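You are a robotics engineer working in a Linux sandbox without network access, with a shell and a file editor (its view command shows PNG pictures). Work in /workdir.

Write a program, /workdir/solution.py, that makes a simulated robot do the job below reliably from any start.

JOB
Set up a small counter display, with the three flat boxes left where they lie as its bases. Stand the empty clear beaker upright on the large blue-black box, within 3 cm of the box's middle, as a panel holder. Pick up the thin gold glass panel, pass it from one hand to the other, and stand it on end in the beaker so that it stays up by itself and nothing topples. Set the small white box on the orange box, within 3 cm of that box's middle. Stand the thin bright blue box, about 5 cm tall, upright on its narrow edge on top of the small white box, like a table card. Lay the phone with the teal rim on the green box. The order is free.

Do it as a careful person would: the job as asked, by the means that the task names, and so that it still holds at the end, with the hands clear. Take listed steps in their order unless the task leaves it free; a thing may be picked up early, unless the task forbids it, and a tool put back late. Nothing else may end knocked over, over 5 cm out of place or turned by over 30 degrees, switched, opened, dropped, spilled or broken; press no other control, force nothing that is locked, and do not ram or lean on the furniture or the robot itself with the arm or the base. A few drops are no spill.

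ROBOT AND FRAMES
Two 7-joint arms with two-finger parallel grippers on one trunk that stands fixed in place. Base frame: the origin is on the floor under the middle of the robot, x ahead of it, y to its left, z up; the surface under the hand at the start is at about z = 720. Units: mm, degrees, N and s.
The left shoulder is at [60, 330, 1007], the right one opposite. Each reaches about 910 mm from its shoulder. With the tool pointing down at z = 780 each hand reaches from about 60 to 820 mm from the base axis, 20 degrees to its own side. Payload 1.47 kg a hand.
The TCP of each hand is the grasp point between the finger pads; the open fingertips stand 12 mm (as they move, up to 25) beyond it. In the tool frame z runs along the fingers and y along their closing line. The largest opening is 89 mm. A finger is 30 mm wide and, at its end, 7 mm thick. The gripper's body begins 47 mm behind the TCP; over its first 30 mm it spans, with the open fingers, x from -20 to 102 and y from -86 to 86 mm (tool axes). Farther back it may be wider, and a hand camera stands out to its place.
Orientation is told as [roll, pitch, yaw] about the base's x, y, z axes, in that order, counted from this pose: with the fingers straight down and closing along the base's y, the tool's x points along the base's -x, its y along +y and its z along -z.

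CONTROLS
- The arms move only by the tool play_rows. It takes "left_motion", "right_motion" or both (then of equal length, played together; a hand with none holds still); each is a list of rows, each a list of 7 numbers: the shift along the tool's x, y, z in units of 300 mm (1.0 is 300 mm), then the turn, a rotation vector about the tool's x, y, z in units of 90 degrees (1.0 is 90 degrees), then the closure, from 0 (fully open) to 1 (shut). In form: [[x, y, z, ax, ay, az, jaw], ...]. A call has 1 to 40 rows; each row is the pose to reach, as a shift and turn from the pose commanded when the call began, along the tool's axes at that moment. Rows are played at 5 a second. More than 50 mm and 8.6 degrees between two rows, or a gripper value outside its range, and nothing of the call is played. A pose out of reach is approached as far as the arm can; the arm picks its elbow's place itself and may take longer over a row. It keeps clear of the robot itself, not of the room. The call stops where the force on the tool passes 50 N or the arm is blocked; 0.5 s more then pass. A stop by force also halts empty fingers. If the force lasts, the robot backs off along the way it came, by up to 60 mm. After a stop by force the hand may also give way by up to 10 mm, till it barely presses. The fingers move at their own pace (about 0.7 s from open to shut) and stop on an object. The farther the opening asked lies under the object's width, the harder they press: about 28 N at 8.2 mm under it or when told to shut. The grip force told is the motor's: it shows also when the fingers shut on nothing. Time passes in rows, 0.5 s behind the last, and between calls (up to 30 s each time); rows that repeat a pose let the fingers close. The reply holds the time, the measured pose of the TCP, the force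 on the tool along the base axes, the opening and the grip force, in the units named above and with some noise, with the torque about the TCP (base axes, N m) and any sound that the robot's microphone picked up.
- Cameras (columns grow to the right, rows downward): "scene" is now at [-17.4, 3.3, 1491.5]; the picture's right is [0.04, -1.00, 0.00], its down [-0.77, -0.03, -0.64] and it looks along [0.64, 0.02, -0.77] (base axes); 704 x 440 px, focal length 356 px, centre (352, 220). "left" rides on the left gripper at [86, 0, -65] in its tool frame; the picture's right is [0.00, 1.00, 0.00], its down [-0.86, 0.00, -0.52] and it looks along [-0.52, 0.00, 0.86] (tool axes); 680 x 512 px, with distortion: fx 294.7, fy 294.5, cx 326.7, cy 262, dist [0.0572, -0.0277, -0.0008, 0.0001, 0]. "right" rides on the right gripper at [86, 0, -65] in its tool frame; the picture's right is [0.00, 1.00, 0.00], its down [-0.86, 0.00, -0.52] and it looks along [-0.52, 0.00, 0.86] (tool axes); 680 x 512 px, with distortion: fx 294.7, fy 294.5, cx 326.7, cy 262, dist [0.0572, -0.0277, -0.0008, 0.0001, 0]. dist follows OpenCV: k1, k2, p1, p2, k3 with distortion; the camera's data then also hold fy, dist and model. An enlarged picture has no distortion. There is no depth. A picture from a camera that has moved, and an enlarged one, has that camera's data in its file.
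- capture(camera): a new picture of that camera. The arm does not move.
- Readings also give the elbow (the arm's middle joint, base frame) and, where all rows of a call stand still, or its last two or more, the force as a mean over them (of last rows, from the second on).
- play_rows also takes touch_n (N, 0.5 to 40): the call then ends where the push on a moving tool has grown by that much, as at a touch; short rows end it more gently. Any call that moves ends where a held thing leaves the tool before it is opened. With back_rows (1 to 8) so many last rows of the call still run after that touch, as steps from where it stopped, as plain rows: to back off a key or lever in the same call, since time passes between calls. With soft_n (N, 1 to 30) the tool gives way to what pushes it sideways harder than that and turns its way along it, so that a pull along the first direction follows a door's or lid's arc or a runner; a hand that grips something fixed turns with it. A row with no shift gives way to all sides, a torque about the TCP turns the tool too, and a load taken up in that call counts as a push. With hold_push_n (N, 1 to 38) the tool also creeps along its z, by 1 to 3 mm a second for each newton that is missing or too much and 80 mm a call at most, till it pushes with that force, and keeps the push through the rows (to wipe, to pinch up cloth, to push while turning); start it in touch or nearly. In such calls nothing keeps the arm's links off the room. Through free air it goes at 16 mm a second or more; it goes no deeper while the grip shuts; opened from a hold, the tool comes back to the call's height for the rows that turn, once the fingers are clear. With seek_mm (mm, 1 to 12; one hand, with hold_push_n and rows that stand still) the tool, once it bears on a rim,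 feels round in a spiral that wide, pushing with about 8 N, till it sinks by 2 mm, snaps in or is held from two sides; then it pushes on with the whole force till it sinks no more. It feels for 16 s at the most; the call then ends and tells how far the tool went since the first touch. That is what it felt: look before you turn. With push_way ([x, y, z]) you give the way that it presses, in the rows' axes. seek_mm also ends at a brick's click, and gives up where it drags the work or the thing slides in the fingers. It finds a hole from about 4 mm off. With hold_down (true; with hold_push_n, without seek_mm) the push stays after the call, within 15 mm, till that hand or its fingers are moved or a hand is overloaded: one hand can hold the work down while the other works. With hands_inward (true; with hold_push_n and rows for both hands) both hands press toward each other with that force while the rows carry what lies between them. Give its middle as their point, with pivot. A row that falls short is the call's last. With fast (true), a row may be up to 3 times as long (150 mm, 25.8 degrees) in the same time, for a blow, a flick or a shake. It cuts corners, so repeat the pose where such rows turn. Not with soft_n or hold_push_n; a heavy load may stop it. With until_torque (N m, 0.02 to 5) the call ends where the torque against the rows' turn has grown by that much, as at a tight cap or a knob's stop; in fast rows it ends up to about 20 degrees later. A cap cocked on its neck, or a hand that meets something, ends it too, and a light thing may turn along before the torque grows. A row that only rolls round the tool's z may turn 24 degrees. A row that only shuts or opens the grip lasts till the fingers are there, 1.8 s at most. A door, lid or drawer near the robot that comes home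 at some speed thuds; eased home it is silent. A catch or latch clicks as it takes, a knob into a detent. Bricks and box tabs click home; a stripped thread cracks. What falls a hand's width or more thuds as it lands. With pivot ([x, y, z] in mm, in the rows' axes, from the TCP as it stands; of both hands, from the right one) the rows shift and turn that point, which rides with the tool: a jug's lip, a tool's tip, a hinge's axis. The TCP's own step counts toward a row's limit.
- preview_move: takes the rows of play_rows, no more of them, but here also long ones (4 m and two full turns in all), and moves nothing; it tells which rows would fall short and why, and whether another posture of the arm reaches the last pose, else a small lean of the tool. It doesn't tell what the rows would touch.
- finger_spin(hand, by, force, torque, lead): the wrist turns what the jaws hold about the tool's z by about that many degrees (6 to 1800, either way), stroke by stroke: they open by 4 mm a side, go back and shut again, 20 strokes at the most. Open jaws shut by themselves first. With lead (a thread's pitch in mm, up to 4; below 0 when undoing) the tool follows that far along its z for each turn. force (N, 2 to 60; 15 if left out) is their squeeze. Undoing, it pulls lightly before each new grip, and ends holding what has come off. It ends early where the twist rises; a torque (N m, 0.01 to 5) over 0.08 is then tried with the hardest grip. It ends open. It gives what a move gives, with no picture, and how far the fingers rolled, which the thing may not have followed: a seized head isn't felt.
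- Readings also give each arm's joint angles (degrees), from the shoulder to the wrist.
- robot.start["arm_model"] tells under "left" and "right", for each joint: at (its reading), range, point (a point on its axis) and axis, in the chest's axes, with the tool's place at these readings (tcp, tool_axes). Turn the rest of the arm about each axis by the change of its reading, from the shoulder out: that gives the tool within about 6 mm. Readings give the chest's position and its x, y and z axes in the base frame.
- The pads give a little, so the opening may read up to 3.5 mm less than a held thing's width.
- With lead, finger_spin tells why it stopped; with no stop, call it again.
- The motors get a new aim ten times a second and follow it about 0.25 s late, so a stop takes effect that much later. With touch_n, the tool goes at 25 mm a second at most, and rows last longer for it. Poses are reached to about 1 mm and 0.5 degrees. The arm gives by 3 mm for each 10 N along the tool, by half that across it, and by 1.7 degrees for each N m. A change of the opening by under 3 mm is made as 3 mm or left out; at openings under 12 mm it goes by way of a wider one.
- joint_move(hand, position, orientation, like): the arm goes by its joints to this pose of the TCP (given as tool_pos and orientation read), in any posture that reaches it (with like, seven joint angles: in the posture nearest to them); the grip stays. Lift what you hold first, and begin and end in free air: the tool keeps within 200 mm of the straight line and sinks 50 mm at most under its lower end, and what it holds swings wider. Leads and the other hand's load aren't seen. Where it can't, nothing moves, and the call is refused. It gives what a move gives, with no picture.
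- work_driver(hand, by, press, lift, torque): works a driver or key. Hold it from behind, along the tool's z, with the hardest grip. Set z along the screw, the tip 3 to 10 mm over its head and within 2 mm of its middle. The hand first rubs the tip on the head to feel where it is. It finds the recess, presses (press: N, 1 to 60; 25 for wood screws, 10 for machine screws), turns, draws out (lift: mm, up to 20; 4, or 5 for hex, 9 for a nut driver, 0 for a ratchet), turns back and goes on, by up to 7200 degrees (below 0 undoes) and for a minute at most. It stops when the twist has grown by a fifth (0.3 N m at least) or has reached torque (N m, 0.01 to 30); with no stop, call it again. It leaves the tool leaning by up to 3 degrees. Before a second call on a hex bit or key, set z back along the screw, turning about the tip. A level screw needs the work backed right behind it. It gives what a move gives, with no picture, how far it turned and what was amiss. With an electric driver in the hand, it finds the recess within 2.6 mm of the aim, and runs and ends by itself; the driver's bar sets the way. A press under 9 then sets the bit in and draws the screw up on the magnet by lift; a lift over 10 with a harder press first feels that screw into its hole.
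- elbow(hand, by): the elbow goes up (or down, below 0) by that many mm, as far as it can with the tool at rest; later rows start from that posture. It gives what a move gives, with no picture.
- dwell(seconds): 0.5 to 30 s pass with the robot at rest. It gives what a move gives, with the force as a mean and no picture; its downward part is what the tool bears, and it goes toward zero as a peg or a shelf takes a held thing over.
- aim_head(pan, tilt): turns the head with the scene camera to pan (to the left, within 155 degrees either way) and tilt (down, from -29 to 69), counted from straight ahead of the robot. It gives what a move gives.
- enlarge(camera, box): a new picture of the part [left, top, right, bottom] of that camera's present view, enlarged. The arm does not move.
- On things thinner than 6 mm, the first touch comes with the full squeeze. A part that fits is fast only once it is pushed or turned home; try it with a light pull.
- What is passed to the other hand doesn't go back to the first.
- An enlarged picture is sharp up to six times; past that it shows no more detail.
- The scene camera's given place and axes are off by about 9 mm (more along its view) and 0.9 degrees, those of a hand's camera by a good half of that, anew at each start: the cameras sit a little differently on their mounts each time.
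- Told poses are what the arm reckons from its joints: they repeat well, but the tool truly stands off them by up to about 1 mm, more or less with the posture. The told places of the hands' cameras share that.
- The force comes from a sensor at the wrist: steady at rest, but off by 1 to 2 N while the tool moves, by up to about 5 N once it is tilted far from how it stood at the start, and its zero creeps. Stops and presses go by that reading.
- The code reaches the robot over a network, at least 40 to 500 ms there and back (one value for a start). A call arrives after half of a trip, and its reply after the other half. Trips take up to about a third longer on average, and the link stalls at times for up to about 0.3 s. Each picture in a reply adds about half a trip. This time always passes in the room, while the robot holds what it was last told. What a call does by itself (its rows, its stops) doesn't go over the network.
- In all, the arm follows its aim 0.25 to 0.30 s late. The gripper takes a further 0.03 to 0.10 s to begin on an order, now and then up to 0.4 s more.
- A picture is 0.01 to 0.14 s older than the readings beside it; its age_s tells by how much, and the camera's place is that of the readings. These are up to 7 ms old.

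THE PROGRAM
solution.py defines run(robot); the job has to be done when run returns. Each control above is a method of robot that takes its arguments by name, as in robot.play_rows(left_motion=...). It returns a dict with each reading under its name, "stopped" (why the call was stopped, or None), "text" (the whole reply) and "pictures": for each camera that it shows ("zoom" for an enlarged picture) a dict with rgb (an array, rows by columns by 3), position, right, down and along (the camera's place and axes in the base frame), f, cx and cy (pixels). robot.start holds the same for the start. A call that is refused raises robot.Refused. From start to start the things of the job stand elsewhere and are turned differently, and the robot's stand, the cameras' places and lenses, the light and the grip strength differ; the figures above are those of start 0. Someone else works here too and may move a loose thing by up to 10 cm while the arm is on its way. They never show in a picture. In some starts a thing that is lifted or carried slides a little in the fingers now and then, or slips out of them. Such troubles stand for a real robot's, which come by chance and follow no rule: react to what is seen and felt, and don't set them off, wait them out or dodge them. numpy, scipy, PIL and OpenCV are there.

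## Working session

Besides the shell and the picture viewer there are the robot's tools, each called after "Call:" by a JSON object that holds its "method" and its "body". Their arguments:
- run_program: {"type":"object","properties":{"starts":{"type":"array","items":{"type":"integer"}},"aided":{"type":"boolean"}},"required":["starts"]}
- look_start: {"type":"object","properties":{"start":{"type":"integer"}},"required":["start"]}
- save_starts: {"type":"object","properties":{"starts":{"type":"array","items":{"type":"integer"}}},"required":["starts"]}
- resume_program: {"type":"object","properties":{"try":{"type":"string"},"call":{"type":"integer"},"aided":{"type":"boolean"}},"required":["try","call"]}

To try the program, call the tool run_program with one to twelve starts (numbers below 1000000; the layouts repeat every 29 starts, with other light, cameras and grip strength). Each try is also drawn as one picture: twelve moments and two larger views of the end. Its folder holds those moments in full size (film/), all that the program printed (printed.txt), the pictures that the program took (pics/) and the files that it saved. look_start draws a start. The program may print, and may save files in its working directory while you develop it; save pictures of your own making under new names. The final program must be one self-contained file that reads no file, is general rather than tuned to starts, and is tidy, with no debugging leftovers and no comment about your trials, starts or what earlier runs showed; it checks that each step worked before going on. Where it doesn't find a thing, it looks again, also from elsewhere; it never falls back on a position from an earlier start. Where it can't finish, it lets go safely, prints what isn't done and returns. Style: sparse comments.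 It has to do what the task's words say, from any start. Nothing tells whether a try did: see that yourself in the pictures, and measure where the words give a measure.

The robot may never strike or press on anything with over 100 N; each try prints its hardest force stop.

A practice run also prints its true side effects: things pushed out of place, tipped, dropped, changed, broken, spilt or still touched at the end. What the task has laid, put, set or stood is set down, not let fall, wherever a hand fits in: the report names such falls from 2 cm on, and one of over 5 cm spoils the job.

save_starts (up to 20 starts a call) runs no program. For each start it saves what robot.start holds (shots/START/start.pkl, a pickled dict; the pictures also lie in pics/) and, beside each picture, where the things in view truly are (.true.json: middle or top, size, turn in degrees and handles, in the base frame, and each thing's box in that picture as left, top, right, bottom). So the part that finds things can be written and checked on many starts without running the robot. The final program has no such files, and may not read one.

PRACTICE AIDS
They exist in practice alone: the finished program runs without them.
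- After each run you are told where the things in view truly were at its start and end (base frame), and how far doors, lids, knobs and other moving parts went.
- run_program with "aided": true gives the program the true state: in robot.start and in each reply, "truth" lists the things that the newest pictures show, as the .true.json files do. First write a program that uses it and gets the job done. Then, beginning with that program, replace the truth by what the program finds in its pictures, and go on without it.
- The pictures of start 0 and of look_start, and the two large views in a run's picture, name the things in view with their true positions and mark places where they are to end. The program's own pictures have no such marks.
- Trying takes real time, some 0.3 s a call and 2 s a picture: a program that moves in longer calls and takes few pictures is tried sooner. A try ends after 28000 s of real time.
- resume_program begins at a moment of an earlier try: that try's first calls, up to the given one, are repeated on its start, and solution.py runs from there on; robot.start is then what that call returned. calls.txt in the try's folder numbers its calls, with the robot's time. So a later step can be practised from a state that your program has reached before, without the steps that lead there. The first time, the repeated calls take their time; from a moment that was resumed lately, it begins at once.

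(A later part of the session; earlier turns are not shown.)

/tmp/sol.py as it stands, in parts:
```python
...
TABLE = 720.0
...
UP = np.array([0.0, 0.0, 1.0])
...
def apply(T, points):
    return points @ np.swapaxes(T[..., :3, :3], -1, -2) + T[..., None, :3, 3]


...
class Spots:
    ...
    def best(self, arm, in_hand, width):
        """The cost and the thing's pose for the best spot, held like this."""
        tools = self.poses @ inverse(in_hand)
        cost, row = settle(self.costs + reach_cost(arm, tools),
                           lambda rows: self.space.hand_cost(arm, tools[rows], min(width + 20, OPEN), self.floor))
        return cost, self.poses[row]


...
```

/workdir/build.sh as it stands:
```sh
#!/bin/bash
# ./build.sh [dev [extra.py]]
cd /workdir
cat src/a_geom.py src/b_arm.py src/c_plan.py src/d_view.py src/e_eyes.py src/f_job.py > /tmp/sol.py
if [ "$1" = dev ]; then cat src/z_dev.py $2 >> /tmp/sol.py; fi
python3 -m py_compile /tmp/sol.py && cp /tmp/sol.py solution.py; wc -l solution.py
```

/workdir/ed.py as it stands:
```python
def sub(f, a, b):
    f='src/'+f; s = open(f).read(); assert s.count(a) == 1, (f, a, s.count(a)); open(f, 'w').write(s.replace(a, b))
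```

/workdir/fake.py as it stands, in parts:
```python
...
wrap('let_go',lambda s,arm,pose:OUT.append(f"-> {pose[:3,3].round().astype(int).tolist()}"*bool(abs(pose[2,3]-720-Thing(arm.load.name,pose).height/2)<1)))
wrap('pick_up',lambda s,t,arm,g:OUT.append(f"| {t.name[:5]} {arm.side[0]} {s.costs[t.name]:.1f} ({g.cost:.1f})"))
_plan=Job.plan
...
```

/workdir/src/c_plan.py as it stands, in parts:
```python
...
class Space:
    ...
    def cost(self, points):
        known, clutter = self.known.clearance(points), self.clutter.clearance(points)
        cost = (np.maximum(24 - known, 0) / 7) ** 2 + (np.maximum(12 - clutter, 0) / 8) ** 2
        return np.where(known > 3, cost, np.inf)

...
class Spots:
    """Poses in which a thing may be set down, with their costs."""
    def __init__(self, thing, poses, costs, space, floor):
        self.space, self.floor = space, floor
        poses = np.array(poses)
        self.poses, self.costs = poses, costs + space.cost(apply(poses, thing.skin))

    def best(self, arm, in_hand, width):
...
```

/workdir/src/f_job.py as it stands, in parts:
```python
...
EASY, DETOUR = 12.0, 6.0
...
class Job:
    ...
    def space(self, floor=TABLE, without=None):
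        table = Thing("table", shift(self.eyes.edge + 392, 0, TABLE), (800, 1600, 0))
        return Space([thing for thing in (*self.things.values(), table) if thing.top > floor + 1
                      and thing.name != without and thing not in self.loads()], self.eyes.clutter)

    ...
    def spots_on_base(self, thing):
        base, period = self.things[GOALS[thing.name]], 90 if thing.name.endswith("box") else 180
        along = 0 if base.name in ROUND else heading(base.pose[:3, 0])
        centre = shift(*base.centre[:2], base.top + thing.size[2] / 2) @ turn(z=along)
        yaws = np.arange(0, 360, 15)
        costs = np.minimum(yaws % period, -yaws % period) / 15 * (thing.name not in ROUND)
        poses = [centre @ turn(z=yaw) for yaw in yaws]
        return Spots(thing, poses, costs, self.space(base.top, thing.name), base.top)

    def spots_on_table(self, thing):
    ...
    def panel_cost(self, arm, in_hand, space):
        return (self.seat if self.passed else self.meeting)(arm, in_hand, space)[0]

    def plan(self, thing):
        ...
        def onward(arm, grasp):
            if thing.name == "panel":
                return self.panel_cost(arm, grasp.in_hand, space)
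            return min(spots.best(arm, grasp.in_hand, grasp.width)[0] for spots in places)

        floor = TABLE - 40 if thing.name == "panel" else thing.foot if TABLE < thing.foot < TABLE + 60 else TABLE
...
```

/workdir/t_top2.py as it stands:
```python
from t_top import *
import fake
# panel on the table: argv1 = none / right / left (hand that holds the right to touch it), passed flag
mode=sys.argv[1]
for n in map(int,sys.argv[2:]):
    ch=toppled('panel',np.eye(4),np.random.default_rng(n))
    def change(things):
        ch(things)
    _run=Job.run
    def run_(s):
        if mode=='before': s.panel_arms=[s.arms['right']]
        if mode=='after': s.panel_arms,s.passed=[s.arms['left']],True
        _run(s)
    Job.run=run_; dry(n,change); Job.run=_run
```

```bash
cd /workdir; export OMP_NUM_THREADS=1 OPENBLAS_NUM_THREADS=1; python3 - <<'E'
from ed import sub
sub('f_job.py','''            if thing.name == "panel":
                return self.panel_cost(arm, grasp.in_hand, space)
            return min(spots.best(arm, grasp.in_hand, grasp.width)[0] for spots in places)
''','''            laid = min(spots.best(arm, grasp.in_hand, grasp.width)[0] for spots in places)
            return min(self.panel_cost(arm, grasp.in_hand, space), laid + 5 * DETOUR) if thing.name == "panel" else laid
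''')
E
sed -i "s/wrap('pick_up'/wrap('set_down',lambda s,arm:OUT.append('LAY'*(arm.load.name=='panel')))\nwrap('pick_up'/" fake.py
(timeout 560 python3 t_top2.py after $(seq 0 13) > o1.txt 2>&1 &) ; timeout 560 python3 t_top2.py after $(seq 14 28) > o2.txt 2>&1; sleep 3; cat o1.txt o2.txt | sed 's/| \(beak\|phone\|white\|blue\)[^|[]*//g' | cut -c1-200
```

```text
  at [621. -43.] Not done: the panel is not in its place at the beaker.
0 [panel inf] | drag l [621. -43.]>[613. -87.] [panel inf] | drag l [604. -92.]>[ 596. -137.] [panel inf] | drag l [ 596. -137.]>[ 562. -166.] [panel inf] | drag l [ 571. -150.]>[ 605. -179.] [panel i
  at [578.  11.] Not done: the panel is not in its place at the beaker.
1 [panel inf] | drag l [578.  11.]>[600. -28.] [panel inf] | drag l [600. -28.]>[558. -43.] [panel inf] | drag l [558. -43.]>[592. -72.] [panel inf] | drag l [592. -72.]>[ 558. -101.] [panel inf] | dr
  at [661.  13.] Not done: the panel is not in its place at the beaker.
2 [panel inf] | drag l [661.  13.]>[684.  52.] [panel inf] | drag l [684.  52.]>[692.  96.] [panel inf] | drag l [692.  96.]>[700. 140.] [panel inf] | drag l [700. 140.]>[665. 169.] [panel inf] | drag
  at [545.   3.] 3 [panel inf] | drag l [541.  37.]>[ 309. -280.] [panel 12] | panel l 12.5 (5.5)  t 229 cpu 12
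  at [595. -48.] 4 [panel inf] | drag l [595. -48.]>[603. -92.] [panel inf] | drag l [606. -57.]>[ 409. -280.] [panel 15] | panel l 14.8 (5.9)  t 262 cpu 12
  at [671. -29.] Not done: the panel is not in its place at the beaker.
5 [panel inf] | drag l [658.   3.]>[645.  72.] [panel inf] | drag l [659.  40.]>[694.  69.] [panel inf] | drag l [694.  69.]>[651.  84.] [panel inf] | drag l [651.  84.]>[617. 113.] [panel inf] | drag
  at [728. -68.] Not done: the panel is not in its place at the beaker.
6 [panel inf] | drag l [718. -68.]>[683. -97.] [panel inf] | drag l [683. -97.]>[ 661. -136.] [panel inf] | drag l [ 660. -136.]>[ 626. -165.] [panel inf] | drag l [ 626. -165.]>[ 584. -150.] [panel i
  at [690.   1.] Not done: the panel is not in its place at the beaker.
7 [panel inf] | drag l [681.  -4.]>[646. -33.] [panel inf] | drag l [656. -28.]>[633. -66.] [panel inf] | drag l [624. -72.]>[ 589. -101.] [panel inf] | drag l [598. -95.]>[ 564. -124.] [panel inf] | 
  at [646. -70.] Not done: the panel is not in its place at the beaker.
8 [phone 13] [phone 13] [phone 13] [panel inf] [panel inf] | drag l [634. -37.]>[600. -66.] [panel inf] | drag l [600. -66.]>[565. -95.] [panel inf] | drag l [ 577. -128.]>[ 534. -112.] [panel inf] | 
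  at [678. -90.] 9 [panel inf] | drag l [ 686. -114.]>[ 449. -241.] [panel 15] | panel l 14.8 (5.9)  t 234 cpu 7
  at [508.  26.] Not done: the panel is not in its place at the beaker.
14 [panel inf] | drag l [508.  26.]>[553.  26.] [panel inf] | drag l [554.  26.]>[588.  55.] [panel inf] | drag l [588.  55.]>[622.  84.] [panel inf] | drag l [622.  84.]>[657. 113.] [panel inf] | dra
  at [656. -46.] Not done: the panel is not in its place at the beaker.
15 [panel inf] | drag l [646. -13.]>[623. -52.] [panel inf] | drag l [623. -52.]>[601. -91.] [panel inf] | drag l [ 601. -130.]>[ 636. -101.] [panel inf] | drag l [ 636. -101.]>[658. -62.] [panel inf]
  at [622.  68.] 16 [panel inf] | drag l [622.  68.]>[664.  84.] [panel inf] | drag l [699.  88.]>[ 457. -230.] [panel 15] | panel l 14.8 (5.9)  t 244 cpu 10
  at [688. -76.] Not done: the panel is not in its place at the beaker.
17 [panel inf] | drag l [665. -39.]>[657. -84.] [panel inf] | drag l [ 670. -120.]>[ 635. -149.] [panel inf] | drag l [ 622. -112.]>[ 630. -157.] [panel inf] | drag l [ 620. -167.]>[ 654. -138.] [pane
  at [597. -53.] 18 [510, -150, 724] [panel inf] | drag l [597. -53.]>[605.  -8.] [panel inf] | drag l [605.  -8.]>[640.  21.] [panel inf] | drag l [640.  21.]>[597.  36.] [panel inf] | drag l [585.  
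  at [ 730. -127.] Not done: the panel is not in its place at the beaker.
19 [panel inf] | drag l [ 686. -116.]>[ 652. -145.] [panel inf] | drag l [ 652. -145.]>[ 617. -174.] [panel inf] | drag l [ 617. -174.]>[ 583. -203.] [panel inf] | drag l [ 583. -203.]>[ 548. -232.] [
  at [684. -54.] Not done: the panel is not in its place at the beaker.
20 [panel inf] | drag l [675. -60.]>[653. -98.] [panel inf] | drag l [662. -83.]>[ 639. -122.] [panel inf] | drag l [ 640. -122.]>[ 632. -166.] [panel inf] | drag l [ 621. -176.]>[ 663. -161.] [panel 
  at [526. -61.] Not done: the panel is not in its place at the beaker.
21 [panel inf] | drag l [526. -61.]>[568. -76.] [panel inf] | drag l [568. -76.]>[ 534. -105.] [panel inf] | drag l [ 534. -105.]>[ 511. -144.] [panel inf] | drag l [ 511. -144.]>[ 556. -144.] [panel 
  at [727. -41.] Not done: the panel is not in its place at the beaker.
22 [panel inf] [panel inf] t 164 cpu 9
  at [471. -55.] 23 [panel inf] | drag l [470. -55.]>[505. -26.] [panel inf] | drag l [505. -26.]>[539.   3.] [panel inf] | drag l [540.   3.]>[574.  32.] [panel inf] | drag l [551.  58.]>[ 309. -320.
  at [584.  21.] Not done: the panel is not in its place at the beaker.
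24 [phone 21] [phone 21] [phone 21] [panel inf] [panel inf] | drag l [584.  21.]>[561. -18.] [panel inf] | drag l [561. -18.]>[539. -57.] [panel inf] | drag l [539. -57.]>[581. -73.] [panel inf] | dra
```

```bash
cd /workdir; export OMP_NUM_THREADS=1 OPENBLAS_NUM_THREADS=1; python3 - <<'E'
from ed import sub
sub('f_job.py','''        return Spots(thing, poses, costs, self.space(base.top, thing.name), base.top)
''','''        floor = TABLE if thing.name == "panel" else base.top
        return Spots(thing, poses, costs, self.space(floor, thing.name), floor)
''')
sub('c_plan.py','''        poses = np.array(poses)
        self.poses, self.costs = poses, costs + space.cost(apply(poses, thing.skin))
''','''        self.poses = np.array(poses)
        self.costs = costs + space.cost(apply(self.poses, thing.skin) + 30 * UP * (thing.name == "panel"))
''')
E
(timeout 560 python3 t_top2.py after $(seq 0 13) > o1.txt 2>&1 &) ; timeout 560 python3 t_top2.py after $(seq 14 28) > o2.txt 2>&1; sleep 3; cat o1.txt o2.txt | sed 's/| \(beak\|phone\|white\|blue\)[^|[]*//g' | cut -c1-200
```

```text
  at [621. -43.] 0 [panel inf] | drag l [625.  -8.]>[ 409. -200.] [panel 39] | panel l 39.0 (1.5) LAY  | panel l 5.2 (4.5)  t 256 cpu 7
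  at [578.  11.] 1 [panel inf] | drag l [606.  -9.]>[409. -80.] [panel 39] | panel l 39.4 (1.7) LAY  | panel l 5.2 (4.5)  t 253 cpu 7
  at [661.  13.] 2 [panel inf] | drag l [635.  36.]>[459. -80.] [panel 39] | panel l 38.7 (1.7) LAY  | panel l 5.2 (3.5)  t 239 cpu 7
  at [545.   3.] 3 [panel inf] | drag l [541.  37.]>[ 309. -120.] [panel 38] | panel l 38.2 (2.3) LAY  | panel l 5.2 (4.5)  t 261 cpu 7
  at [595. -48.] 4 [panel inf] | drag l [598. -13.]>[ 409. -160.] [panel 39] | panel l 39.1 (1.7) LAY  | panel l 5.2 (4.5)  t 269 cpu 7
  at [671. -29.] 5 [panel inf] | drag l [676. -66.]>[460. 150.] [panel 40] | panel l 39.9 (1.7) LAY  | panel l 5.2 (3.5)  t 250 cpu 6
  at [728. -68.] 6 [panel inf] | drag l [718. -68.]>[683. -97.] [panel inf] | drag l [662. -71.]>[463.  -9.] [panel 38] | panel l 38.3 (1.5) LAY  | panel l 5.2 (4.5)  t 267 cpu 9
  at [690.   1.] 7 [panel inf] | drag l [706.  22.]>[ 449. -197.] [panel 39] | panel l 38.6 (3.4) LAY  | panel l 5.2 (4.5)  t 256 cpu 6
  at [646. -70.] 8 [phone 13] [phone 13] [phone 13] [panel inf] [panel inf] | drag l [634. -37.]>[459. -80.] [panel 39] | panel l 38.7 (1.7) LAY  | panel l 5.2 (4.5)  t 248 cpu 7
  at [678. -90.] 9 [panel inf] | drag l [ 686. -114.]>[ 449. -161.] [panel 37] | panel l 36.5 (1.5) LAY  | panel l 5.2 (4.5)  t 251 cpu 6
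  at [ 627. -161.] 10 [panel inf] | drag l [ 605. -194.]>[ 648. -179.] [panel inf] | drag l [ 664. -136.]>[686. -97.] [panel inf] | drag l [686. -97.]>[694. -53.] [panel inf] | drag l [680. -91.]>[457
  at [579.  33.] 11 [panel inf] | drag l [613.  41.]>[409. -80.] [panel 39] | panel l 39.4 (1.7) LAY  | panel l 5.2 (4.5)  t 236 cpu 6
  at [631.  24.] 12 [panel inf] | drag l [614.  54.]>[409. 160.] [panel 41] | panel l 40.7 (1.7) LAY  | panel l 5.2 (4.5)  t 253 cpu 6
  at [693.  44.] 13 [panel inf] | drag l [704.  78.]>[459. -40.] [panel 38] | panel l 37.8 (1.5) LAY  | panel l 5.2 (4.5)  t 236 cpu 6
  at [508.  26.] 14 [panel inf] | drag l [535.  48.]>[409. -40.] [panel 40] | panel l 39.7 (1.7) LAY  | panel l 5.2 (4.5)  t 264 cpu 7
  at [656. -46.] 15 [panel inf] | drag l [646. -13.]>[ 459. -160.] [panel 39] | panel l 38.7 (1.7) LAY  | panel l 5.2 (4.5)  t 265 cpu 7
  at [622.  68.] 16 [panel inf] | drag l [662.  71.]>[ 462. -111.] [panel 37] | panel l 36.9 (1.5) LAY  | panel l 5.2 (4.5)  t 247 cpu 6
  at [688. -76.] Not done: the panel is not in its place at the beaker.
17 [panel inf] | drag l [665. -39.]>[657. -84.] [panel inf] | drag l [ 670. -120.]>[ 635. -149.] [panel inf] | drag l [ 622. -112.]>[ 630. -157.] [panel inf] | drag l [ 620. -167.]>[ 654. -138.] [pane
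  at [597. -53.] 18 [510, -150, 724] [panel inf] | drag l [580. -22.]>[ 409. -160.] [panel 39] | panel l 39.1 (1.7) LAY  | panel l 5.5 (4.5)  t 283 cpu 8
  at [ 730. -127.] Not done: the panel is not in its place at the beaker.
19 [panel inf] | drag l [ 686. -116.]>[ 652. -145.] [panel inf] | drag l [ 652. -145.]>[ 617. -174.] [panel inf] | drag l [ 617. -174.]>[ 583. -203.] [panel inf] | drag l [ 583. -203.]>[ 548. -232.] [
  at [684. -54.] 20 [panel inf] | drag l [672. -89.]>[460. 390.] [panel 40] | panel l 40.1 (1.7) LAY  | panel l 5.2 (4.5)  t 251 cpu 6
  at [526. -61.] 21 [panel inf] | drag l [507. -31.]>[ 359. -160.] [panel 37] | panel l 37.1 (1.5) LAY  | panel l 5.2 (4.5)  t 253 cpu 6
  at [727. -41.] Not done: the panel is not in its place at the beaker.
22 [panel inf] [panel inf] t 164 cpu 9
  at [471. -55.] 23 [panel inf] | drag l [448. -29.]>[ 309. -200.] [panel 36] | panel l 36.4 (1.7) LAY  | panel l 5.2 (4.5)  t 254 cpu 7
  at [584.  21.] 24 [phone 21] [phone 21] [phone 21] [panel inf] [panel inf] | drag l [619.  19.]>[ 409. -120.] [panel 38] | panel l 38.4 (1.7) LAY  | panel l 5.2 (4.5)  t 246 cpu 7
  at [496.   0.] 25 [panel inf] | drag l [531.  -2.]>[409. -40.] [panel 40] | panel l 39.7 (1.7) LAY  | panel l 5.2 (4.5)  t 244 cpu 7
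  at [641.  -8.] 26 [panel inf] | drag l [676.   6.]>[ 460. -190.] [panel 36] | panel l 36.2 (1.5) LAY  | panel l 5.2 (4.5)  t 253 cpu 10
  at [ 640. -111.] 27 [panel inf] | drag l [662. -74.]>[ 467. -234.] [panel 15] | panel l 14.8 (5.9)  t 221 cpu 6
  at [ 643. -121.] 28 [panel inf] | drag l [630. -88.]>[409.  80.] [panel 40] | panel l 40.4 (1.7) LAY  | panel l 5.5 (4.5)  t 252 cpu 7
```

```bash
cd /workdir; python3 mkinject.py "{2:('panel',True,'bare',0,130),23:('panel',False,'route',0.6,0),21:('panel',True,'route',0.3,0),17:('panel',False,'route',0.25,0),30:('panel',False,'route',0.05,0),32:('panel',True,'route',0.5,0),33:('panel',False,'route',0.15,0),35:('panel',True,'route',0.75,0),36:('panel',False,'route',0.85,0),37:('panel',True,'route',0.95,0),39:('panel',False,'route',0.5,0),14:('panel',True,'route',0.1,0)}"; ./build.sh dev extra.py
```

```text
1606 solution.py
```

Call:
{"method": "run_program", "body": {"starts": [2,23,21,17,30,32,33,35,36,37,39,14], "aided": true}}

```text
start 2: the program ran to its end; ended at 523 s after 215 calls; force stops 0; side effects: none; picture: runs/021_start2/film.png
truly, at the start (base frame, mm): clear water beaker middle [540.0, -150.0, 778.0], turned 90.0 degrees; screen box middle [506.0, 92.0, 737.0], turned -5.0 degrees; gold glass back middle [780.0, -50.0, 816.0], turned 90.0 degrees; wipes box middle [703.0, 278.0, 733.0], turned 86.0 degrees; back cover box middle [466.0, 325.0, 732.0], turned -9.0 degrees; blue flux box middle [694.0, 353.0, 745.0], turned 140.0 degrees; teal phone middle [734.0, 124.0, 724.0], turned -70.0 degrees; battery box middle [484.0, -303.0, 731.0], turned -132.0 degrees
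truly, at the end (base frame, mm): clear water beaker middle [499.0, 91.0, 813.0], turned 86.0 degrees; screen box middle [506.0, 92.0, 737.0], turned -5.0 degrees; gold glass back middle [500.0, 90.0, 863.0], turned 20.0 degrees; wipes box middle [464.0, 326.0, 758.0], turned 171.0 degrees; back cover box middle [466.0, 325.0, 732.0], turned -9.0 degrees; blue flux box middle [465.0, 328.0, 796.0], turned 81.0 degrees; teal phone middle [486.0, -304.0, 746.0], turned -131.0 degrees; battery box middle [484.0, -303.0, 731.0], turned -132.0 degrees; red phone middle [550.0, 600.0, 724.0], turned 90.0 degrees
truly, parts that move: new phone battery pull tab turns from -9 (shut) to 180 (open) degrees: -9 at the start, -9 to -9 on the way, -9 at the end; ports drawer slides from 0 (shut) to 105 (open) mm: 0 at the start, 0 to 0 on the way, 0 at the end; charge key slides from 0 (shut) to 2 (open) mm: -0 at the start, -0 to -0 on the way, -0 at the end; alcohol pump dish slides from 0 (shut) to 4 (open) mm: -0 at the start, -0 to -0 on the way, -0 at the end; brackets drawer slides from 0 (shut) to 105 (open) mm: 0 at the start, 0 to 0 on the way, 0 at the end; scrap drawer slides from 0 (shut) to 105 (open) mm: 0 at the start, 0 to 0 on the way, 0 at the end; new phone battery lead turns from -10 (shut) to 170 (open) degrees: -0.1 at the start, -0.1 to -0.1 on the way, -0.1 at the end; cameras drawer slides from 0 (shut) to 105 (open) mm: 0 at the start, 0 to 0 on the way, 0 at the end

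start 23: the program ran to its end; ended at 825 s after 383 calls; force stops 0; side effects: none; picture: runs/021_start23/film.png
truly, at the start (base frame, mm): clear water beaker middle [390.0, -200.0, 778.0], turned 90.0 degrees; screen box middle [331.0, -16.0, 737.0], turned -172.0 degrees; gold glass back middle [630.0, -100.0, 816.0], turned 90.0 degrees; wipes box middle [563.0, 210.0, 733.0], turned 32.0 degrees; back cover box middle [414.0, 280.0, 732.0], turned -177.0 degrees; blue flux box middle [551.0, 339.0, 745.0], turned -71.0 degrees; teal phone middle [680.0, 59.0, 724.0], turned -175.0 degrees; battery box middle [406.0, -394.0, 731.0], turned 153.0 degrees
truly, at the end (base frame, mm): clear water beaker middle [335.0, -17.0, 813.0], turned 98.0 degrees; screen box middle [331.0, -16.0, 737.0], turned -172.0 degrees; gold glass back middle [330.0, -18.0, 857.0], turned -172.0 degrees; wipes box middle [412.0, 279.0, 758.0], turned 93.0 degrees; back cover box middle [414.0, 280.0, 732.0], turned -177.0 degrees; blue flux box middle [413.0, 280.0, 796.0], turned -87.0 degrees; teal phone middle [407.0, -397.0, 746.0], turned 168.0 degrees; battery box middle [406.0, -394.0, 731.0], turned 153.0 degrees; red phone middle [400.0, 550.0, 724.0], turned 90.0 degrees; charge key middle [566.0, -625.0, 742.0], slid to -0.0 (shut 0.0, open 2.0); battery charger middle [605.0, -580.0, 732.0], turned -90.0 degrees; blue circuit board middle [590.0, 610.0, 721.0], turned 102.0 degrees; gold phone middle [605.0, -350.0, 723.0], turned -180.0 degrees
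truly, parts that move: charge key slides from 0 (shut) to 2 (open) mm: -0 at the start, -0 to -0 on the way, -0 at the end; new phone battery pull tab turns from -9 (shut) to 180 (open) degrees: -9 at the start, -9 to -9 on the way, -9 at the end; ports drawer slides from 0 (shut) to 105 (open) mm: 0 at the start, 0 to 0 on the way, 0 at the end; brackets drawer slides from 0 (shut) to 105 (open) mm: 0 at the start, 0 to 0 on the way, 0 at the end; scrap drawer slides from 0 (shut) to 105 (open) mm: 0 at the start, 0 to 0 on the way, 0 at the end; new phone battery lead turns from -10 (shut) to 170 (open) degrees: -0.1 at the start, -0.1 to -0.1 on the way, -0.1 at the end; cameras drawer slides from 0 (shut) to 105 (open) mm: 0 at the start, 0 to 0 on the way, 0 at the end; alcohol pump dish slides from 0 (shut) to 4 (open) mm: -0 at the start, -0 to -0 on the way, -0 at the end

start 21: the program ran to its end; ended at 458 s after 204 calls; force stops 0; side effects: none; picture: runs/021_start21/film.png
truly, at the start (base frame, mm): clear water beaker middle [440.0, -150.0, 778.0], turned 90.0 degrees; screen box middle [361.0, 18.0, 737.0], turned -169.0 degrees; gold glass back middle [680.0, -50.0, 816.0], turned 90.0 degrees; wipes box middle [498.0, 249.0, 733.0], turned -67.0 degrees; back cover box middle [348.0, 265.0, 732.0], turned -169.0 degrees; blue flux box middle [533.0, 335.0, 745.0], turned 126.0 degrees; teal phone middle [700.0, 185.0, 724.0], turned -91.0 degrees; battery box middle [455.0, -295.0, 731.0], turned -111.0 degrees
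truly, at the end (base frame, mm): clear water beaker middle [356.0, 17.0, 813.0], turned 102.0 degrees; screen box middle [361.0, 18.0, 737.0], turned -169.0 degrees; gold glass back middle [357.0, 17.0, 857.0], turned -24.0 degrees; wipes box middle [348.0, 265.0, 758.0], turned 11.0 degrees; back cover box middle [348.0, 265.0, 732.0], turned -169.0 degrees; blue flux box middle [350.0, 265.0, 796.0], turned 101.0 degrees; teal phone middle [454.0, -297.0, 746.0], turned -112.0 degrees; battery box middle [455.0, -295.0, 731.0], turned -111.0 degrees; red phone middle [450.0, 600.0, 724.0], turned 90.0 degrees; charge key middle [616.0, -575.0, 742.0], slid to -0.0 (shut 0.0, open 2.0); battery charger middle [655.0, -530.0, 732.0], turned -90.0 degrees
truly, parts that move: charge key slides from 0 (shut) to 2 (open) mm: -0 at the start, -0 to -0 on the way, -0 at the end; new phone battery pull tab turns from -9 (shut) to 180 (open) degrees: -9 at the start, -9 to -9 on the way, -9 at the end; ports drawer slides from 0 (shut) to 105 (open) mm: 0 at the start, 0 to 0 on the way, 0 at the end; brackets drawer slides from 0 (shut) to 105 (open) mm: 0 at the start, 0 to 0 on the way, 0 at the end; new phone battery lead turns from -10 (shut) to 170 (open) degrees: -0.1 at the start, -0.1 to -0.1 on the way, -0.1 at the end; alcohol pump dish slides from 0 (shut) to 4 (open) mm: -0 at the start, -0 to -0 on the way, -0 at the end; flat phone battery lead turns from -10 (shut) to 170 (open) degrees: -0.1 at the start, -0.1 to -0.1 on the way, -0.1 at the end; old phone battery pull tab turns from -9 (shut) to 180 (open) degrees: -9 at the start, -9 to -9 on the way, -9 at the end

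start 17: the program ran to its end; ended at 420 s after 191 calls; force stops 0; side effects: none; picture: runs/021_start17/film.png
truly, at the start (base frame, mm): clear water beaker middle [540.0, -150.0, 778.0], turned 90.0 degrees; screen box middle [509.0, 7.0, 737.0], turned 62.0 degrees; gold glass back middle [780.0, -50.0, 816.0], turned 90.0 degrees; wipes box middle [632.0, 193.0, 733.0], turned -123.0 degrees; back cover box middle [479.0, 232.0, 732.0], turned 60.0 degrees; blue flux box middle [582.0, 388.0, 745.0], turned -139.0 degrees; teal phone middle [734.0, 252.0, 724.0], turned -17.0 degrees; battery box middle [528.0, -256.0, 731.0], turned 84.0 degrees; cotton bud pot middle [780.0, -50.0, 767.0], turned 90.0 degrees; black circuit board middle [750.0, -165.0, 721.0], turned 82.0 degrees
truly, at the end (base frame, mm): clear water beaker middle [511.0, 5.0, 813.0], turned 153.0 degrees; screen box middle [509.0, 7.0, 737.0], turned 62.0 degrees; gold glass back middle [511.0, 5.0, 857.0], turned -79.0 degrees; wipes box middle [479.0, 233.0, 758.0], turned -121.0 degrees; back cover box middle [479.0, 232.0, 732.0], turned 60.0 degrees; blue flux box middle [479.0, 233.0, 796.0], turned -121.0 degrees; teal phone middle [528.0, -255.0, 746.0], turned -96.0 degrees; battery box middle [528.0, -256.0, 731.0], turned 84.0 degrees; red phone middle [550.0, 600.0, 724.0], turned 90.0 degrees
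truly, parts that move: new phone battery pull tab turns from -9 (shut) to 180 (open) degrees: -9 at the start, -9 to -9 on the way, -9 at the end; ports drawer slides from 0 (shut) to 105 (open) mm: 0 at the start, 0 to 0 on the way, 0 at the end; charge key slides from 0 (shut) to 2 (open) mm: -0 at the start, -0 to -0 on the way, -0 at the end; alcohol pump dish slides from 0 (shut) to 4 (open) mm: -0 at the start, -0 to -0 on the way, -0 at the end; brackets drawer slides from 0 (shut) to 105 (open) mm: 0 at the start, 0 to 0 on the way, 0 at the end; scrap drawer slides from 0 (shut) to 105 (open) mm: 0 at the start, 0 to 0 on the way, 0 at the end; old phone battery pull tab turns from -9 (shut) to 180 (open) degrees: -9 at the start, -9 to -9 on the way, -9 at the end; cameras drawer slides from 0 (shut) to 105 (open) mm: 0 at the start, 0 to 0 on the way, 0 at the end

start 30: the program ran to its end; ended at 456 s after 206 calls; force stops 0; side effects: none; picture: runs/021_start30/film.png
truly, at the start (base frame, mm): clear water beaker middle [490.0, -100.0, 778.0], turned 90.0 degrees; screen box middle [427.0, 106.0, 737.0], turned -126.0 degrees; gold glass back middle [730.0, 0.0, 816.0], turned 90.0 degrees; wipes box middle [693.0, 253.0, 733.0], turned -42.0 degrees; back cover box middle [548.0, 354.0, 732.0], turned -168.0 degrees; blue flux box middle [752.0, 438.0, 745.0], turned -22.0 degrees; teal phone middle [701.0, 114.0, 724.0], turned -76.0 degrees; battery box middle [475.0, -327.0, 731.0], turned -143.0 degrees
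truly, at the end (base frame, mm): clear water beaker middle [426.0, 106.0, 813.0], turned 145.0 degrees; screen box middle [427.0, 106.0, 737.0], turned -126.0 degrees; gold glass back middle [426.0, 106.0, 857.0], turned -159.0 degrees; wipes box middle [548.0, 355.0, 758.0], turned 12.0 degrees; back cover box middle [548.0, 354.0, 732.0], turned -169.0 degrees; blue flux box middle [548.0, 355.0, 796.0], turned 11.0 degrees; teal phone middle [476.0, -330.0, 746.0], turned -157.0 degrees; battery box middle [475.0, -327.0, 731.0], turned -143.0 degrees; red phone middle [500.0, 650.0, 724.0], turned 90.0 degrees; charge key middle [666.0, -525.0, 742.0], slid to -0.0 (shut 0.0, open 2.0)
truly, parts that move: charge key slides from 0 (shut) to 2 (open) mm: -0 at the start, -0 to -0 on the way, -0 at the end; new phone battery pull tab turns from -9 (shut) to 180 (open) degrees: -9 at the start, -9 to -9 on the way, -9 at the end; ports drawer slides from 0 (shut) to 105 (open) mm: 0 at the start, 0 to 0 on the way, 0 at the end; new phone battery lead turns from -10 (shut) to 170 (open) degrees: -0.1 at the start, -0.1 to -0.1 on the way, -0.1 at the end; alcohol pump dish slides from 0 (shut) to 4 (open) mm: -0 at the start, -0 to -0 on the way, -0 at the end; flat phone battery lead turns from -10 (shut) to 170 (open) degrees: -0.1 at the start, -0.1 to -0.1 on the way, -0.1 at the end; brackets drawer slides from 0 (shut) to 105 (open) mm: 0 at the start, 0 to 0 on the way, 0 at the end; scrap drawer slides from 0 (shut) to 105 (open) mm: 0 at the start, 0 to 0 on the way, 0 at the end

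start 32: the program ran to its end; ended at 317 s after 151 calls; force stops 0; side effects: glued back was dropped, not set down; picture: runs/021_start32/film.png
truly, at the start (base frame, mm): clear water beaker middle [390.0, -200.0, 778.0], turned 90.0 degrees; screen box middle [315.0, 63.0, 737.0], turned -15.0 degrees; gold glass back middle [630.0, -100.0, 816.0], turned 90.0 degrees; wipes box middle [574.0, 235.0, 733.0], turned 143.0 degrees; back cover box middle [395.0, 284.0, 732.0], turned 145.0 degrees; blue flux box middle [623.0, 334.0, 745.0], turned 104.0 degrees; teal phone middle [684.0, 136.0, 724.0], turned 178.0 degrees; battery box middle [436.0, -374.0, 731.0], turned -124.0 degrees
truly, at the end (base frame, mm): clear water beaker middle [315.0, 62.0, 813.0], turned 90.0 degrees; screen box middle [315.0, 63.0, 737.0], turned -15.0 degrees; gold glass back middle [399.0, 25.0, 742.0], turned -138.0 degrees; wipes box middle [395.0, 284.0, 758.0], turned 145.0 degrees; back cover box middle [395.0, 284.0, 732.0], turned 145.0 degrees; blue flux box middle [395.0, 284.0, 796.0], turned 55.0 degrees; teal phone middle [439.0, -375.0, 746.0], turned -125.0 degrees; battery box middle [436.0, -374.0, 731.0], turned -124.0 degrees; red phone middle [400.0, 550.0, 724.0], turned 90.0 degrees; charge key middle [566.0, -625.0, 742.0], slid to -0.0 (shut 0.0, open 2.0); battery charger middle [605.0, -580.0, 732.0], turned -90.0 degrees; blue circuit board middle [590.0, 610.0, 721.0], turned 102.0 degrees; gold phone middle [605.0, -350.0, 723.0], turned -180.0 degrees
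truly, parts that move: charge key slides from 0 (shut) to 2 (open) mm: -0 at the start, -0 to -0 on the way, -0 at the end; new phone battery pull tab turns from -9 (shut) to 180 (open) degrees: -9 at the start, -9 to -9 on the way, -9 at the end; ports drawer slides from 0 (shut) to 105 (open) mm: 0 at the start, 0 to 0 on the way, 0 at the end; brackets drawer slides from 0 (shut) to 105 (open) mm: 0 at the start, 0 to 0 on the way, 0 at the end; scrap drawer slides from 0 (shut) to 105 (open) mm: 0 at the start, 0 to 0 on the way, 0 at the end; new phone battery lead turns from -10 (shut) to 170 (open) degrees: -0.1 at the start, -0.1 to -0.1 on the way, -0.1 at the end; cameras drawer slides from 0 (shut) to 105 (open) mm: 0 at the start, 0 to 0 on the way, 0 at the end; alcohol pump dish slides from 0 (shut) to 4 (open) mm: -0 at the start, -0 to -0 on the way, -0 at the end

start 33: the program ran to its end; ended at 404 s after 188 calls; force stops 0; side effects: none; picture: runs/021_start33/film.png
truly, at the start (base frame, mm): clear water beaker middle [490.0, -150.0, 778.0], turned 90.0 degrees; screen box middle [495.0, 16.0, 737.0], turned 153.0 degrees; gold glass back middle [730.0, -50.0, 816.0], turned 90.0 degrees; wipes box middle [748.0, 209.0, 733.0], turned 161.0 degrees; back cover box middle [526.0, 301.0, 732.0], turned -28.0 degrees; blue flux box middle [753.0, 341.0, 745.0], turned -108.0 degrees; teal phone middle [704.0, 78.0, 724.0], turned 112.0 degrees; battery box middle [518.0, -399.0, 731.0], turned -113.0 degrees
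truly, at the end (base frame, mm): clear water beaker middle [496.0, 17.0, 813.0], turned 108.0 degrees; screen box middle [495.0, 16.0, 737.0], turned 153.0 degrees; gold glass back middle [495.0, 17.0, 857.0], turned 12.0 degrees; wipes box middle [525.0, 302.0, 758.0], turned 63.0 degrees; back cover box middle [526.0, 301.0, 732.0], turned -28.0 degrees; blue flux box middle [526.0, 301.0, 796.0], turned 153.0 degrees; teal phone middle [518.0, -400.0, 746.0], turned -128.0 degrees; battery box middle [518.0, -399.0, 731.0], turned -113.0 degrees; red phone middle [500.0, 600.0, 724.0], turned 90.0 degrees; charge key middle [666.0, -575.0, 742.0], slid to -0.0 (shut 0.0, open 2.0)
truly, parts that move: charge key slides from 0 (shut) to 2 (open) mm: -0 at the start, -0 to -0 on the way, -0 at the end; new phone battery pull tab turns from -9 (shut) to 180 (open) degrees: -9 at the start, -9 to -9 on the way, -9 at the end; ports drawer slides from 0 (shut) to 105 (open) mm: 0 at the start, 0 to 0 on the way, 0 at the end; brackets drawer slides from 0 (shut) to 105 (open) mm: 0 at the start, 0 to 0 on the way, 0 at the end; new phone battery lead turns from -10 (shut) to 170 (open) degrees: -0.1 at the start, -0.1 to -0.1 on the way, -0.1 at the end; alcohol pump dish slides from 0 (shut) to 4 (open) mm: -0 at the start, -0 to -0 on the way, -0 at the end; flat phone battery lead turns from -10 (shut) to 170 (open) degrees: -0.1 at the start, -0.1 to -0.1 on the way, -0.1 at the end; old phone battery pull tab turns from -9 (shut) to 180 (open) degrees: -9 at the start, -9 to -9 on the way, -9 at the end

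start 35: the program ran to its end; ended at 460 s after 201 calls; force stops 0; side effects: none; picture: runs/021_start35/film.png
truly, at the start (base frame, mm): clear water beaker middle [540.0, -100.0, 778.0], turned 90.0 degrees; screen box middle [552.0, 125.0, 737.0], turned -89.0 degrees; gold glass back middle [780.0, 0.0, 816.0], turned 90.0 degrees; wipes box middle [805.0, 322.0, 733.0], turned 152.0 degrees; back cover box middle [591.0, 407.0, 732.0], turned -158.0 degrees; blue flux box middle [735.0, 448.0, 745.0], turned 82.0 degrees; teal phone middle [733.0, 172.0, 724.0], turned 36.0 degrees; battery box middle [488.0, -236.0, 731.0], turned -150.0 degrees; cotton bud pot middle [780.0, 0.0, 767.0], turned 90.0 degrees; black circuit board middle [750.0, -115.0, 721.0], turned 82.0 degrees
truly, at the end (base frame, mm): clear water beaker middle [553.0, 125.0, 813.0], turned -7.0 degrees; screen box middle [552.0, 125.0, 737.0], turned -90.0 degrees; gold glass back middle [752.0, 125.0, 721.0], turned -132.0 degrees; wipes box middle [592.0, 408.0, 758.0], turned -158.0 degrees; back cover box middle [591.0, 407.0, 732.0], turned -158.0 degrees; blue flux box middle [591.0, 408.0, 796.0], turned 22.0 degrees; teal phone middle [488.0, -236.0, 746.0], turned 30.0 degrees; battery box middle [488.0, -236.0, 731.0], turned -150.0 degrees; red phone middle [550.0, 650.0, 724.0], turned 90.0 degrees
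truly, parts that move: new phone battery pull tab turns from -9 (shut) to 180 (open) degrees: -9 at the start, -9 to -9 on the way, -9 at the end; charge key slides from 0 (shut) to 2 (open) mm: -0 at the start, -0 to -0 on the way, -0 at the end; alcohol pump dish slides from 0 (shut) to 4 (open) mm: -0 at the start, -0 to -0 on the way, -0 at the end; flat phone battery lead turns from -10 (shut) to 170 (open) degrees: -0.1 at the start, -0.1 to -0.1 on the way, -0.1 at the end; ports drawer slides from 0 (shut) to 105 (open) mm: 0 at the start, 0 to 0 on the way, 0 at the end; brackets drawer slides from 0 (shut) to 105 (open) mm: 0 at the start, 0 to 0 on the way, 0 at the end; scrap drawer slides from 0 (shut) to 105 (open) mm: 0 at the start, 0 to 0 on the way, 0 at the end; new phone battery lead turns from -10 (shut) to 170 (open) degrees: -0.1 at the start, -0.1 to -0.1 on the way, -0.1 at the end

start 36: the program ran to its end; ended at 539 s after 261 calls; force stops 0; side effects: none; picture: runs/021_start36/film.png
truly, at the start (base frame, mm): clear water beaker middle [540.0, -150.0, 778.0], turned 90.0 degrees; screen box middle [573.0, 64.0, 737.0], turned -34.0 degrees; gold glass back middle [780.0, -50.0, 816.0], turned 90.0 degrees; wipes box middle [724.0, 221.0, 733.0], turned -80.0 degrees; back cover box middle [557.0, 361.0, 732.0], turned -174.0 degrees; blue flux box middle [670.0, 397.0, 745.0], turned -27.0 degrees; teal phone middle [809.0, 98.0, 724.0], turned 18.0 degrees; battery box middle [519.0, -333.0, 731.0], turned -171.0 degrees
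truly, at the end (base frame, mm): clear water beaker middle [572.0, 64.0, 813.0], turned 55.0 degrees; screen box middle [573.0, 64.0, 737.0], turned -35.0 degrees; gold glass back middle [574.0, 65.0, 857.0], turned -175.0 degrees; wipes box middle [557.0, 362.0, 758.0], turned -174.0 degrees; back cover box middle [557.0, 361.0, 732.0], turned -174.0 degrees; blue flux box middle [558.0, 363.0, 796.0], turned -175.0 degrees; teal phone middle [519.0, -334.0, 746.0], turned -7.0 degrees; battery box middle [519.0, -333.0, 731.0], turned -171.0 degrees; red phone middle [550.0, 600.0, 724.0], turned 90.0 degrees
truly, parts that move: new phone battery pull tab turns from -9 (shut) to 180 (open) degrees: -9 at the start, -9 to -9 on the way, -9 at the end; ports drawer slides from 0 (shut) to 105 (open) mm: 0 at the start, 0 to 0 on the way, 0 at the end; charge key slides from 0 (shut) to 2 (open) mm: -0 at the start, -0 to -0 on the way, -0 at the end; alcohol pump dish slides from 0 (shut) to 4 (open) mm: -0 at the start, -0 to -0 on the way, -0 at the end; flat phone battery lead turns from -10 (shut) to 170 (open) degrees: -0.1 at the start, -0.1 to -0.1 on the way, -0.1 at the end; brackets drawer slides from 0 (shut) to 105 (open) mm: 0 at the start, 0 to 0 on the way, 0 at the end; scrap drawer slides from 0 (shut) to 105 (open) mm: 0 at the start, 0 to 0 on the way, 0 at the end; trays drawer slides from 0 (shut) to 105 (open) mm: 0 at the start, 0 to 0 on the way, 0 at the end

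start 37: the program ran to its end; ended at 517 s after 240 calls; force stops 0; side effects: none; picture: runs/021_start37/film.png
truly, at the start (base frame, mm): clear water beaker middle [540.0, -150.0, 778.0], turned 90.0 degrees; screen box middle [485.0, 97.0, 737.0], turned 49.0 degrees; gold glass back middle [780.0, -50.0, 816.0], turned 90.0 degrees; wipes box middle [713.0, 284.0, 733.0], turned -119.0 degrees; back cover box middle [468.0, 308.0, 732.0], turned 138.0 degrees; blue flux box middle [640.0, 346.0, 745.0], turned 1.0 degrees; teal phone middle [742.0, 93.0, 724.0], turned -14.0 degrees; battery box middle [557.0, -302.0, 731.0], turned -99.0 degrees
truly, at the end (base frame, mm): clear water beaker middle [485.0, 96.0, 813.0], turned 140.0 degrees; screen box middle [485.0, 97.0, 737.0], turned 49.0 degrees; gold glass back middle [487.0, 94.0, 856.0], turned -60.0 degrees; wipes box middle [467.0, 307.0, 758.0], turned -41.0 degrees; back cover box middle [468.0, 308.0, 732.0], turned 138.0 degrees; blue flux box middle [470.0, 308.0, 796.0], turned -131.0 degrees; teal phone middle [562.0, -303.0, 746.0], turned 65.0 degrees; battery box middle [557.0, -302.0, 731.0], turned -99.0 degrees; red phone middle [550.0, 600.0, 724.0], turned 90.0 degrees
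truly, parts that move: new phone battery pull tab turns from -9 (shut) to 180 (open) degrees: -9 at the start, -9 to -9 on the way, -9 at the end; ports drawer slides from 0 (shut) to 105 (open) mm: 0 at the start, 0 to 0 on the way, 0 at the end; charge key slides from 0 (shut) to 2 (open) mm: -0 at the start, -0 to -0 on the way, -0 at the end; alcohol pump dish slides from 0 (shut) to 4 (open) mm: -0 at the start, -0 to -0 on the way, -0 at the end; flat phone battery lead turns from -10 (shut) to 170 (open) degrees: -0.1 at the start, -0.1 to -0.1 on the way, -0.1 at the end; brackets drawer slides from 0 (shut) to 105 (open) mm: 0 at the start, 0 to 0 on the way, 0 at the end; scrap drawer slides from 0 (shut) to 105 (open) mm: 0 at the start, 0 to 0 on the way, 0 at the end

start 39: the program ran to its end; ended at 441 s after 220 calls; force stops 0; side effects: none; picture: runs/021_start39/film.png
truly, at the start (base frame, mm): clear water beaker middle [540.0, -250.0, 778.0], turned 90.0 degrees; screen box middle [540.0, -75.0, 737.0], turned 143.0 degrees; gold glass back middle [780.0, -150.0, 816.0], turned 90.0 degrees; wipes box middle [700.0, 115.0, 733.0], turned -94.0 degrees; back cover box middle [486.0, 150.0, 732.0], turned -174.0 degrees; blue flux box middle [713.0, 318.0, 745.0], turned 84.0 degrees; teal phone middle [721.0, -19.0, 724.0], turned 164.0 degrees; battery box middle [570.0, -375.0, 731.0], turned -103.0 degrees
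truly, at the end (base frame, mm): clear water beaker middle [542.0, -74.0, 813.0], turned 53.0 degrees; screen box middle [540.0, -75.0, 737.0], turned 143.0 degrees; gold glass back middle [629.0, 165.0, 721.0], turned 123.0 degrees; wipes box middle [487.0, 148.0, 758.0], turned 97.0 degrees; back cover box middle [486.0, 150.0, 732.0], turned -174.0 degrees; blue flux box middle [487.0, 148.0, 796.0], turned 7.0 degrees; teal phone middle [578.0, -376.0, 746.0], turned -102.0 degrees; battery box middle [570.0, -375.0, 731.0], turned -103.0 degrees; red phone middle [550.0, 500.0, 724.0], turned 90.0 degrees
truly, parts that move: new phone battery pull tab turns from -9 (shut) to 180 (open) degrees: -9 at the start, -9 to -9 on the way, -9 at the end; ports drawer slides from 0 (shut) to 105 (open) mm: 0 at the start, 0 to 0 on the way, 0 at the end; brackets drawer slides from 0 (shut) to 105 (open) mm: 0 at the start, 0 to 0 on the way, 0 at the end; scrap drawer slides from 0 (shut) to 105 (open) mm: 0 at the start, 0 to 0 on the way, 0 at the end; alcohol pump dish slides from 0 (shut) to 4 (open) mm: -0 at the start, -0 to -0 on the way, -0 at the end; new phone battery lead turns from -10 (shut) to 170 (open) degrees: -0.1 at the start, -0.1 to -0.1 on the way, -0.1 at the end; cameras drawer slides from 0 (shut) to 105 (open) mm: 0 at the start, 0 to 0 on the way, 0 at the end; trays drawer slides from 0 (shut) to 105 (open) mm: 0 at the start, 0 to 0 on the way, 0 at the end

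start 14: the program ran to its end; ended at 535 s after 223 calls; force stops 0; side effects: none; picture: runs/021_start14/film.png
truly, at the start (base frame, mm): clear water beaker middle [490.0, -150.0, 778.0], turned 90.0 degrees; screen box middle [441.0, 135.0, 737.0], turned -65.0 degrees; gold glass back middle [730.0, -50.0, 816.0], turned 90.0 degrees; wipes box middle [690.0, 186.0, 733.0], turned -5.0 degrees; back cover box middle [435.0, 302.0, 732.0], turned -86.0 degrees; blue flux box middle [619.0, 384.0, 745.0], turned -164.0 degrees; teal phone middle [675.0, 54.0, 724.0], turned -98.0 degrees; battery box middle [462.0, -293.0, 731.0], turned -59.0 degrees
truly, at the end (base frame, mm): clear water beaker middle [440.0, 134.0, 813.0], turned 116.0 degrees; screen box middle [441.0, 135.0, 737.0], turned -65.0 degrees; gold glass back middle [440.0, 134.0, 857.0], turned -83.0 degrees; wipes box middle [435.0, 303.0, 758.0], turned -86.0 degrees; back cover box middle [435.0, 302.0, 732.0], turned -86.0 degrees; blue flux box middle [437.0, 304.0, 796.0], turned -86.0 degrees; teal phone middle [464.0, -291.0, 746.0], turned 120.0 degrees; battery box middle [462.0, -293.0, 731.0], turned -59.0 degrees; red phone middle [500.0, 600.0, 724.0], turned 90.0 degrees; charge key middle [666.0, -575.0, 742.0], slid to -0.0 (shut 0.0, open 2.0)
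truly, parts that move: charge key slides from 0 (shut) to 2 (open) mm: -0 at the start, -0 to -0 on the way, -0 at the end; new phone battery pull tab turns from -9 (shut) to 180 (open) degrees: -9 at the start, -9 to -9 on the way, -9 at the end; ports drawer slides from 0 (shut) to 105 (open) mm: 0 at the start, 0 to 0 on the way, 0 at the end; brackets drawer slides from 0 (shut) to 105 (open) mm: 0 at the start, 0 to 0 on the way, 0 at the end; new phone battery lead turns from -10 (shut) to 170 (open) degrees: -0.1 at the start, -0.1 to -0.1 on the way, -0.1 at the end; alcohol pump dish slides from 0 (shut) to 4 (open) mm: -0 at the start, -0 to -0 on the way, -0 at the end; flat phone battery lead turns from -10 (shut) to 170 (open) degrees: -0.1 at the start, -0.1 to -0.1 on the way, -0.1 at the end; old phone battery pull tab turns from -9 (shut) to 180 (open) degrees: -9 at the start, -9 to -9 on the way, -9 at the end
```

```bash
cd /workdir; ls runs | tail -13 | tr '\n' ' '; echo; for n in 32 35 39; do echo "=== $n"; sed -n '/DROP/,$p' runs/021_start$n/dbg.txt | grep "DROP\|way_out\|truth panel\|pick_up\|Setback\|seek\|plan panel\|Not \|END\|Traceback\|Error" | cut -c1-180 | head -26; done
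```

```text
020_start9 021_start14 021_start17 021_start2 021_start21 021_start23 021_start30 021_start32 021_start33 021_start35 021_start36 021_start37 021_start39 
=== 32
[251] DROP panel [515.3, 34.7, 969.0] yaw 25 tilt 79 ERR [-24.7, 184.7, 89.0]
[253] Setback: the panel slipped out of the left hand
[258]       truth panel ([399.0, 25.0, 742.0], -138.0, 18) [719.0, 766.0]
[316]   < seek True panel [399.1, 23.4, 743.1] yaw -50 tilt 20 ERR [0.1, -1.6, 1.1] cpu 2.2
[316]  < plan panel cost inf None 
[316] Not done: the panel is not in its place at the beaker.
[316] END 151 calls
=== 35
[269] DROP panel [588.6, 12.4, 979.6] yaw 77 tilt 78 ERR [168.6, 91.4, 98.6]
[271] Setback: the panel slipped out of the right hand
[275]       truth panel ([759.0, 98.0, 721.0], -132.0, 0) [720.0, 722.0]
[335]   < seek True panel [761.1, 97.8, 721.0] yaw -42 tilt 0 ERR [2.1, -0.2, 0.0] cpu 2.1
[335]  < plan panel cost inf None 
[335]   < way_out panel ('right', 14, array([719.,  82., 721.]), (np.float64(44.99999999999995), np.float64(0.0))) 
[364]       truth panel ([721.0, 81.0, 721.0], -132.0, 0) [720.0, 722.0]
[364]  < plan panel cost inf None 
[364]   < way_out panel ('right', 14, array([746., 120., 721.]), (np.float64(45.0), np.float64(0.0))) 
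[394]       truth panel ([747.0, 120.0, 721.0], -132.0, 0) [720.0, 722.0]
[394]  < plan panel cost inf None 
[394]   < way_out panel ('right', 14, array([741., 164., 721.]), (np.float64(44.99999999999998), np.float64(0.0))) 
[425]       truth panel ([740.0, 166.0, 721.0], -132.0, 0) [720.0, 722.0]
[425]  < plan panel cost inf None 
[425]   < way_out panel ('right', 14, array([751., 122., 721.]), (np.float64(45.0), np.float64(0.0))) 
[454]       truth panel ([752.0, 125.0, 721.0], -132.0, 0) [720.0, 722.0]
[454]  < plan panel cost inf None 
[454]   < way_out panel None 
[454]  < plan panel cost inf None 
[454]   < way_out panel None 
[454] Not done: the panel is not in its place at the beaker.
[454] END 201 calls
=== 39
[187] DROP panel [657.0, 72.1, 867.3] yaw 41 tilt 8 ERR [-123.0, 222.1, 51.3]
[188] Setback: the panel slipped out of the right hand
[199]       truth panel ([654.0, 69.0, 726.0], 131.0, 3) [720.0, 732.0]
[252]   < seek True panel [655.7, 69.9, 726.2] yaw 41 tilt 3 ERR [1.7, 0.9, 0.2] cpu 2.0
[252]  > pick_up (call 123 pic 36) phone right own 8.1 lean 10
[281]       truth panel ([629.0, 72.0, 721.0], 122.0, 0) [720.0, 722.0]
[290]  < plan panel cost inf None 
[290]   < way_out panel ('right', 14, array([690.,  41., 726.]), (np.float64(44.99999999999997), np.float64(0.0))) 
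[301]  < plan panel cost inf None 
[301]   < way_out panel ('right', 14, array([635., 117., 726.]), (np.float64(45.00000000000001), np.float64(0.0))) 
[334]       truth panel ([638.0, 118.0, 721.0], 123.0, 0) [720.0, 722.0]
[334]  < plan panel cost inf None 
[334]   < way_out panel ('right', 14, array([627., 162., 726.]), (np.float64(44.99999999999997), np.float64(0.0))) 
[366]       truth panel ([629.0, 165.0, 721.0], 123.0, 0) [720.0, 722.0]
[366]  < plan panel cost inf None 
[366]   < way_out panel ('right', 14, array([668., 149., 726.]), (np.float64(45.00000000000006), np.float64(0.0))) 
[384]  < plan panel cost inf None 
[384]   < way_out panel ('right', 14, array([668., 149., 726.]), (np.float64(44.99999999999995), np.float64(0.0))) 
[402]  < plan panel cost inf None 
[402]   < way_out panel ('right', 14, array([668., 149., 726.]), (np.float64(44.99999999999995), np.float64(0.0))) 
[420]  < plan panel cost inf None 
[420]   < way_out panel ('right', 14, array([668., 149., 726.]), (np.float64(44.99999999999995), np.float64(1.2074182697257333e-06))) 
[438] Not done: the panel is not in its place at the beaker.
[438] END 220 calls
```

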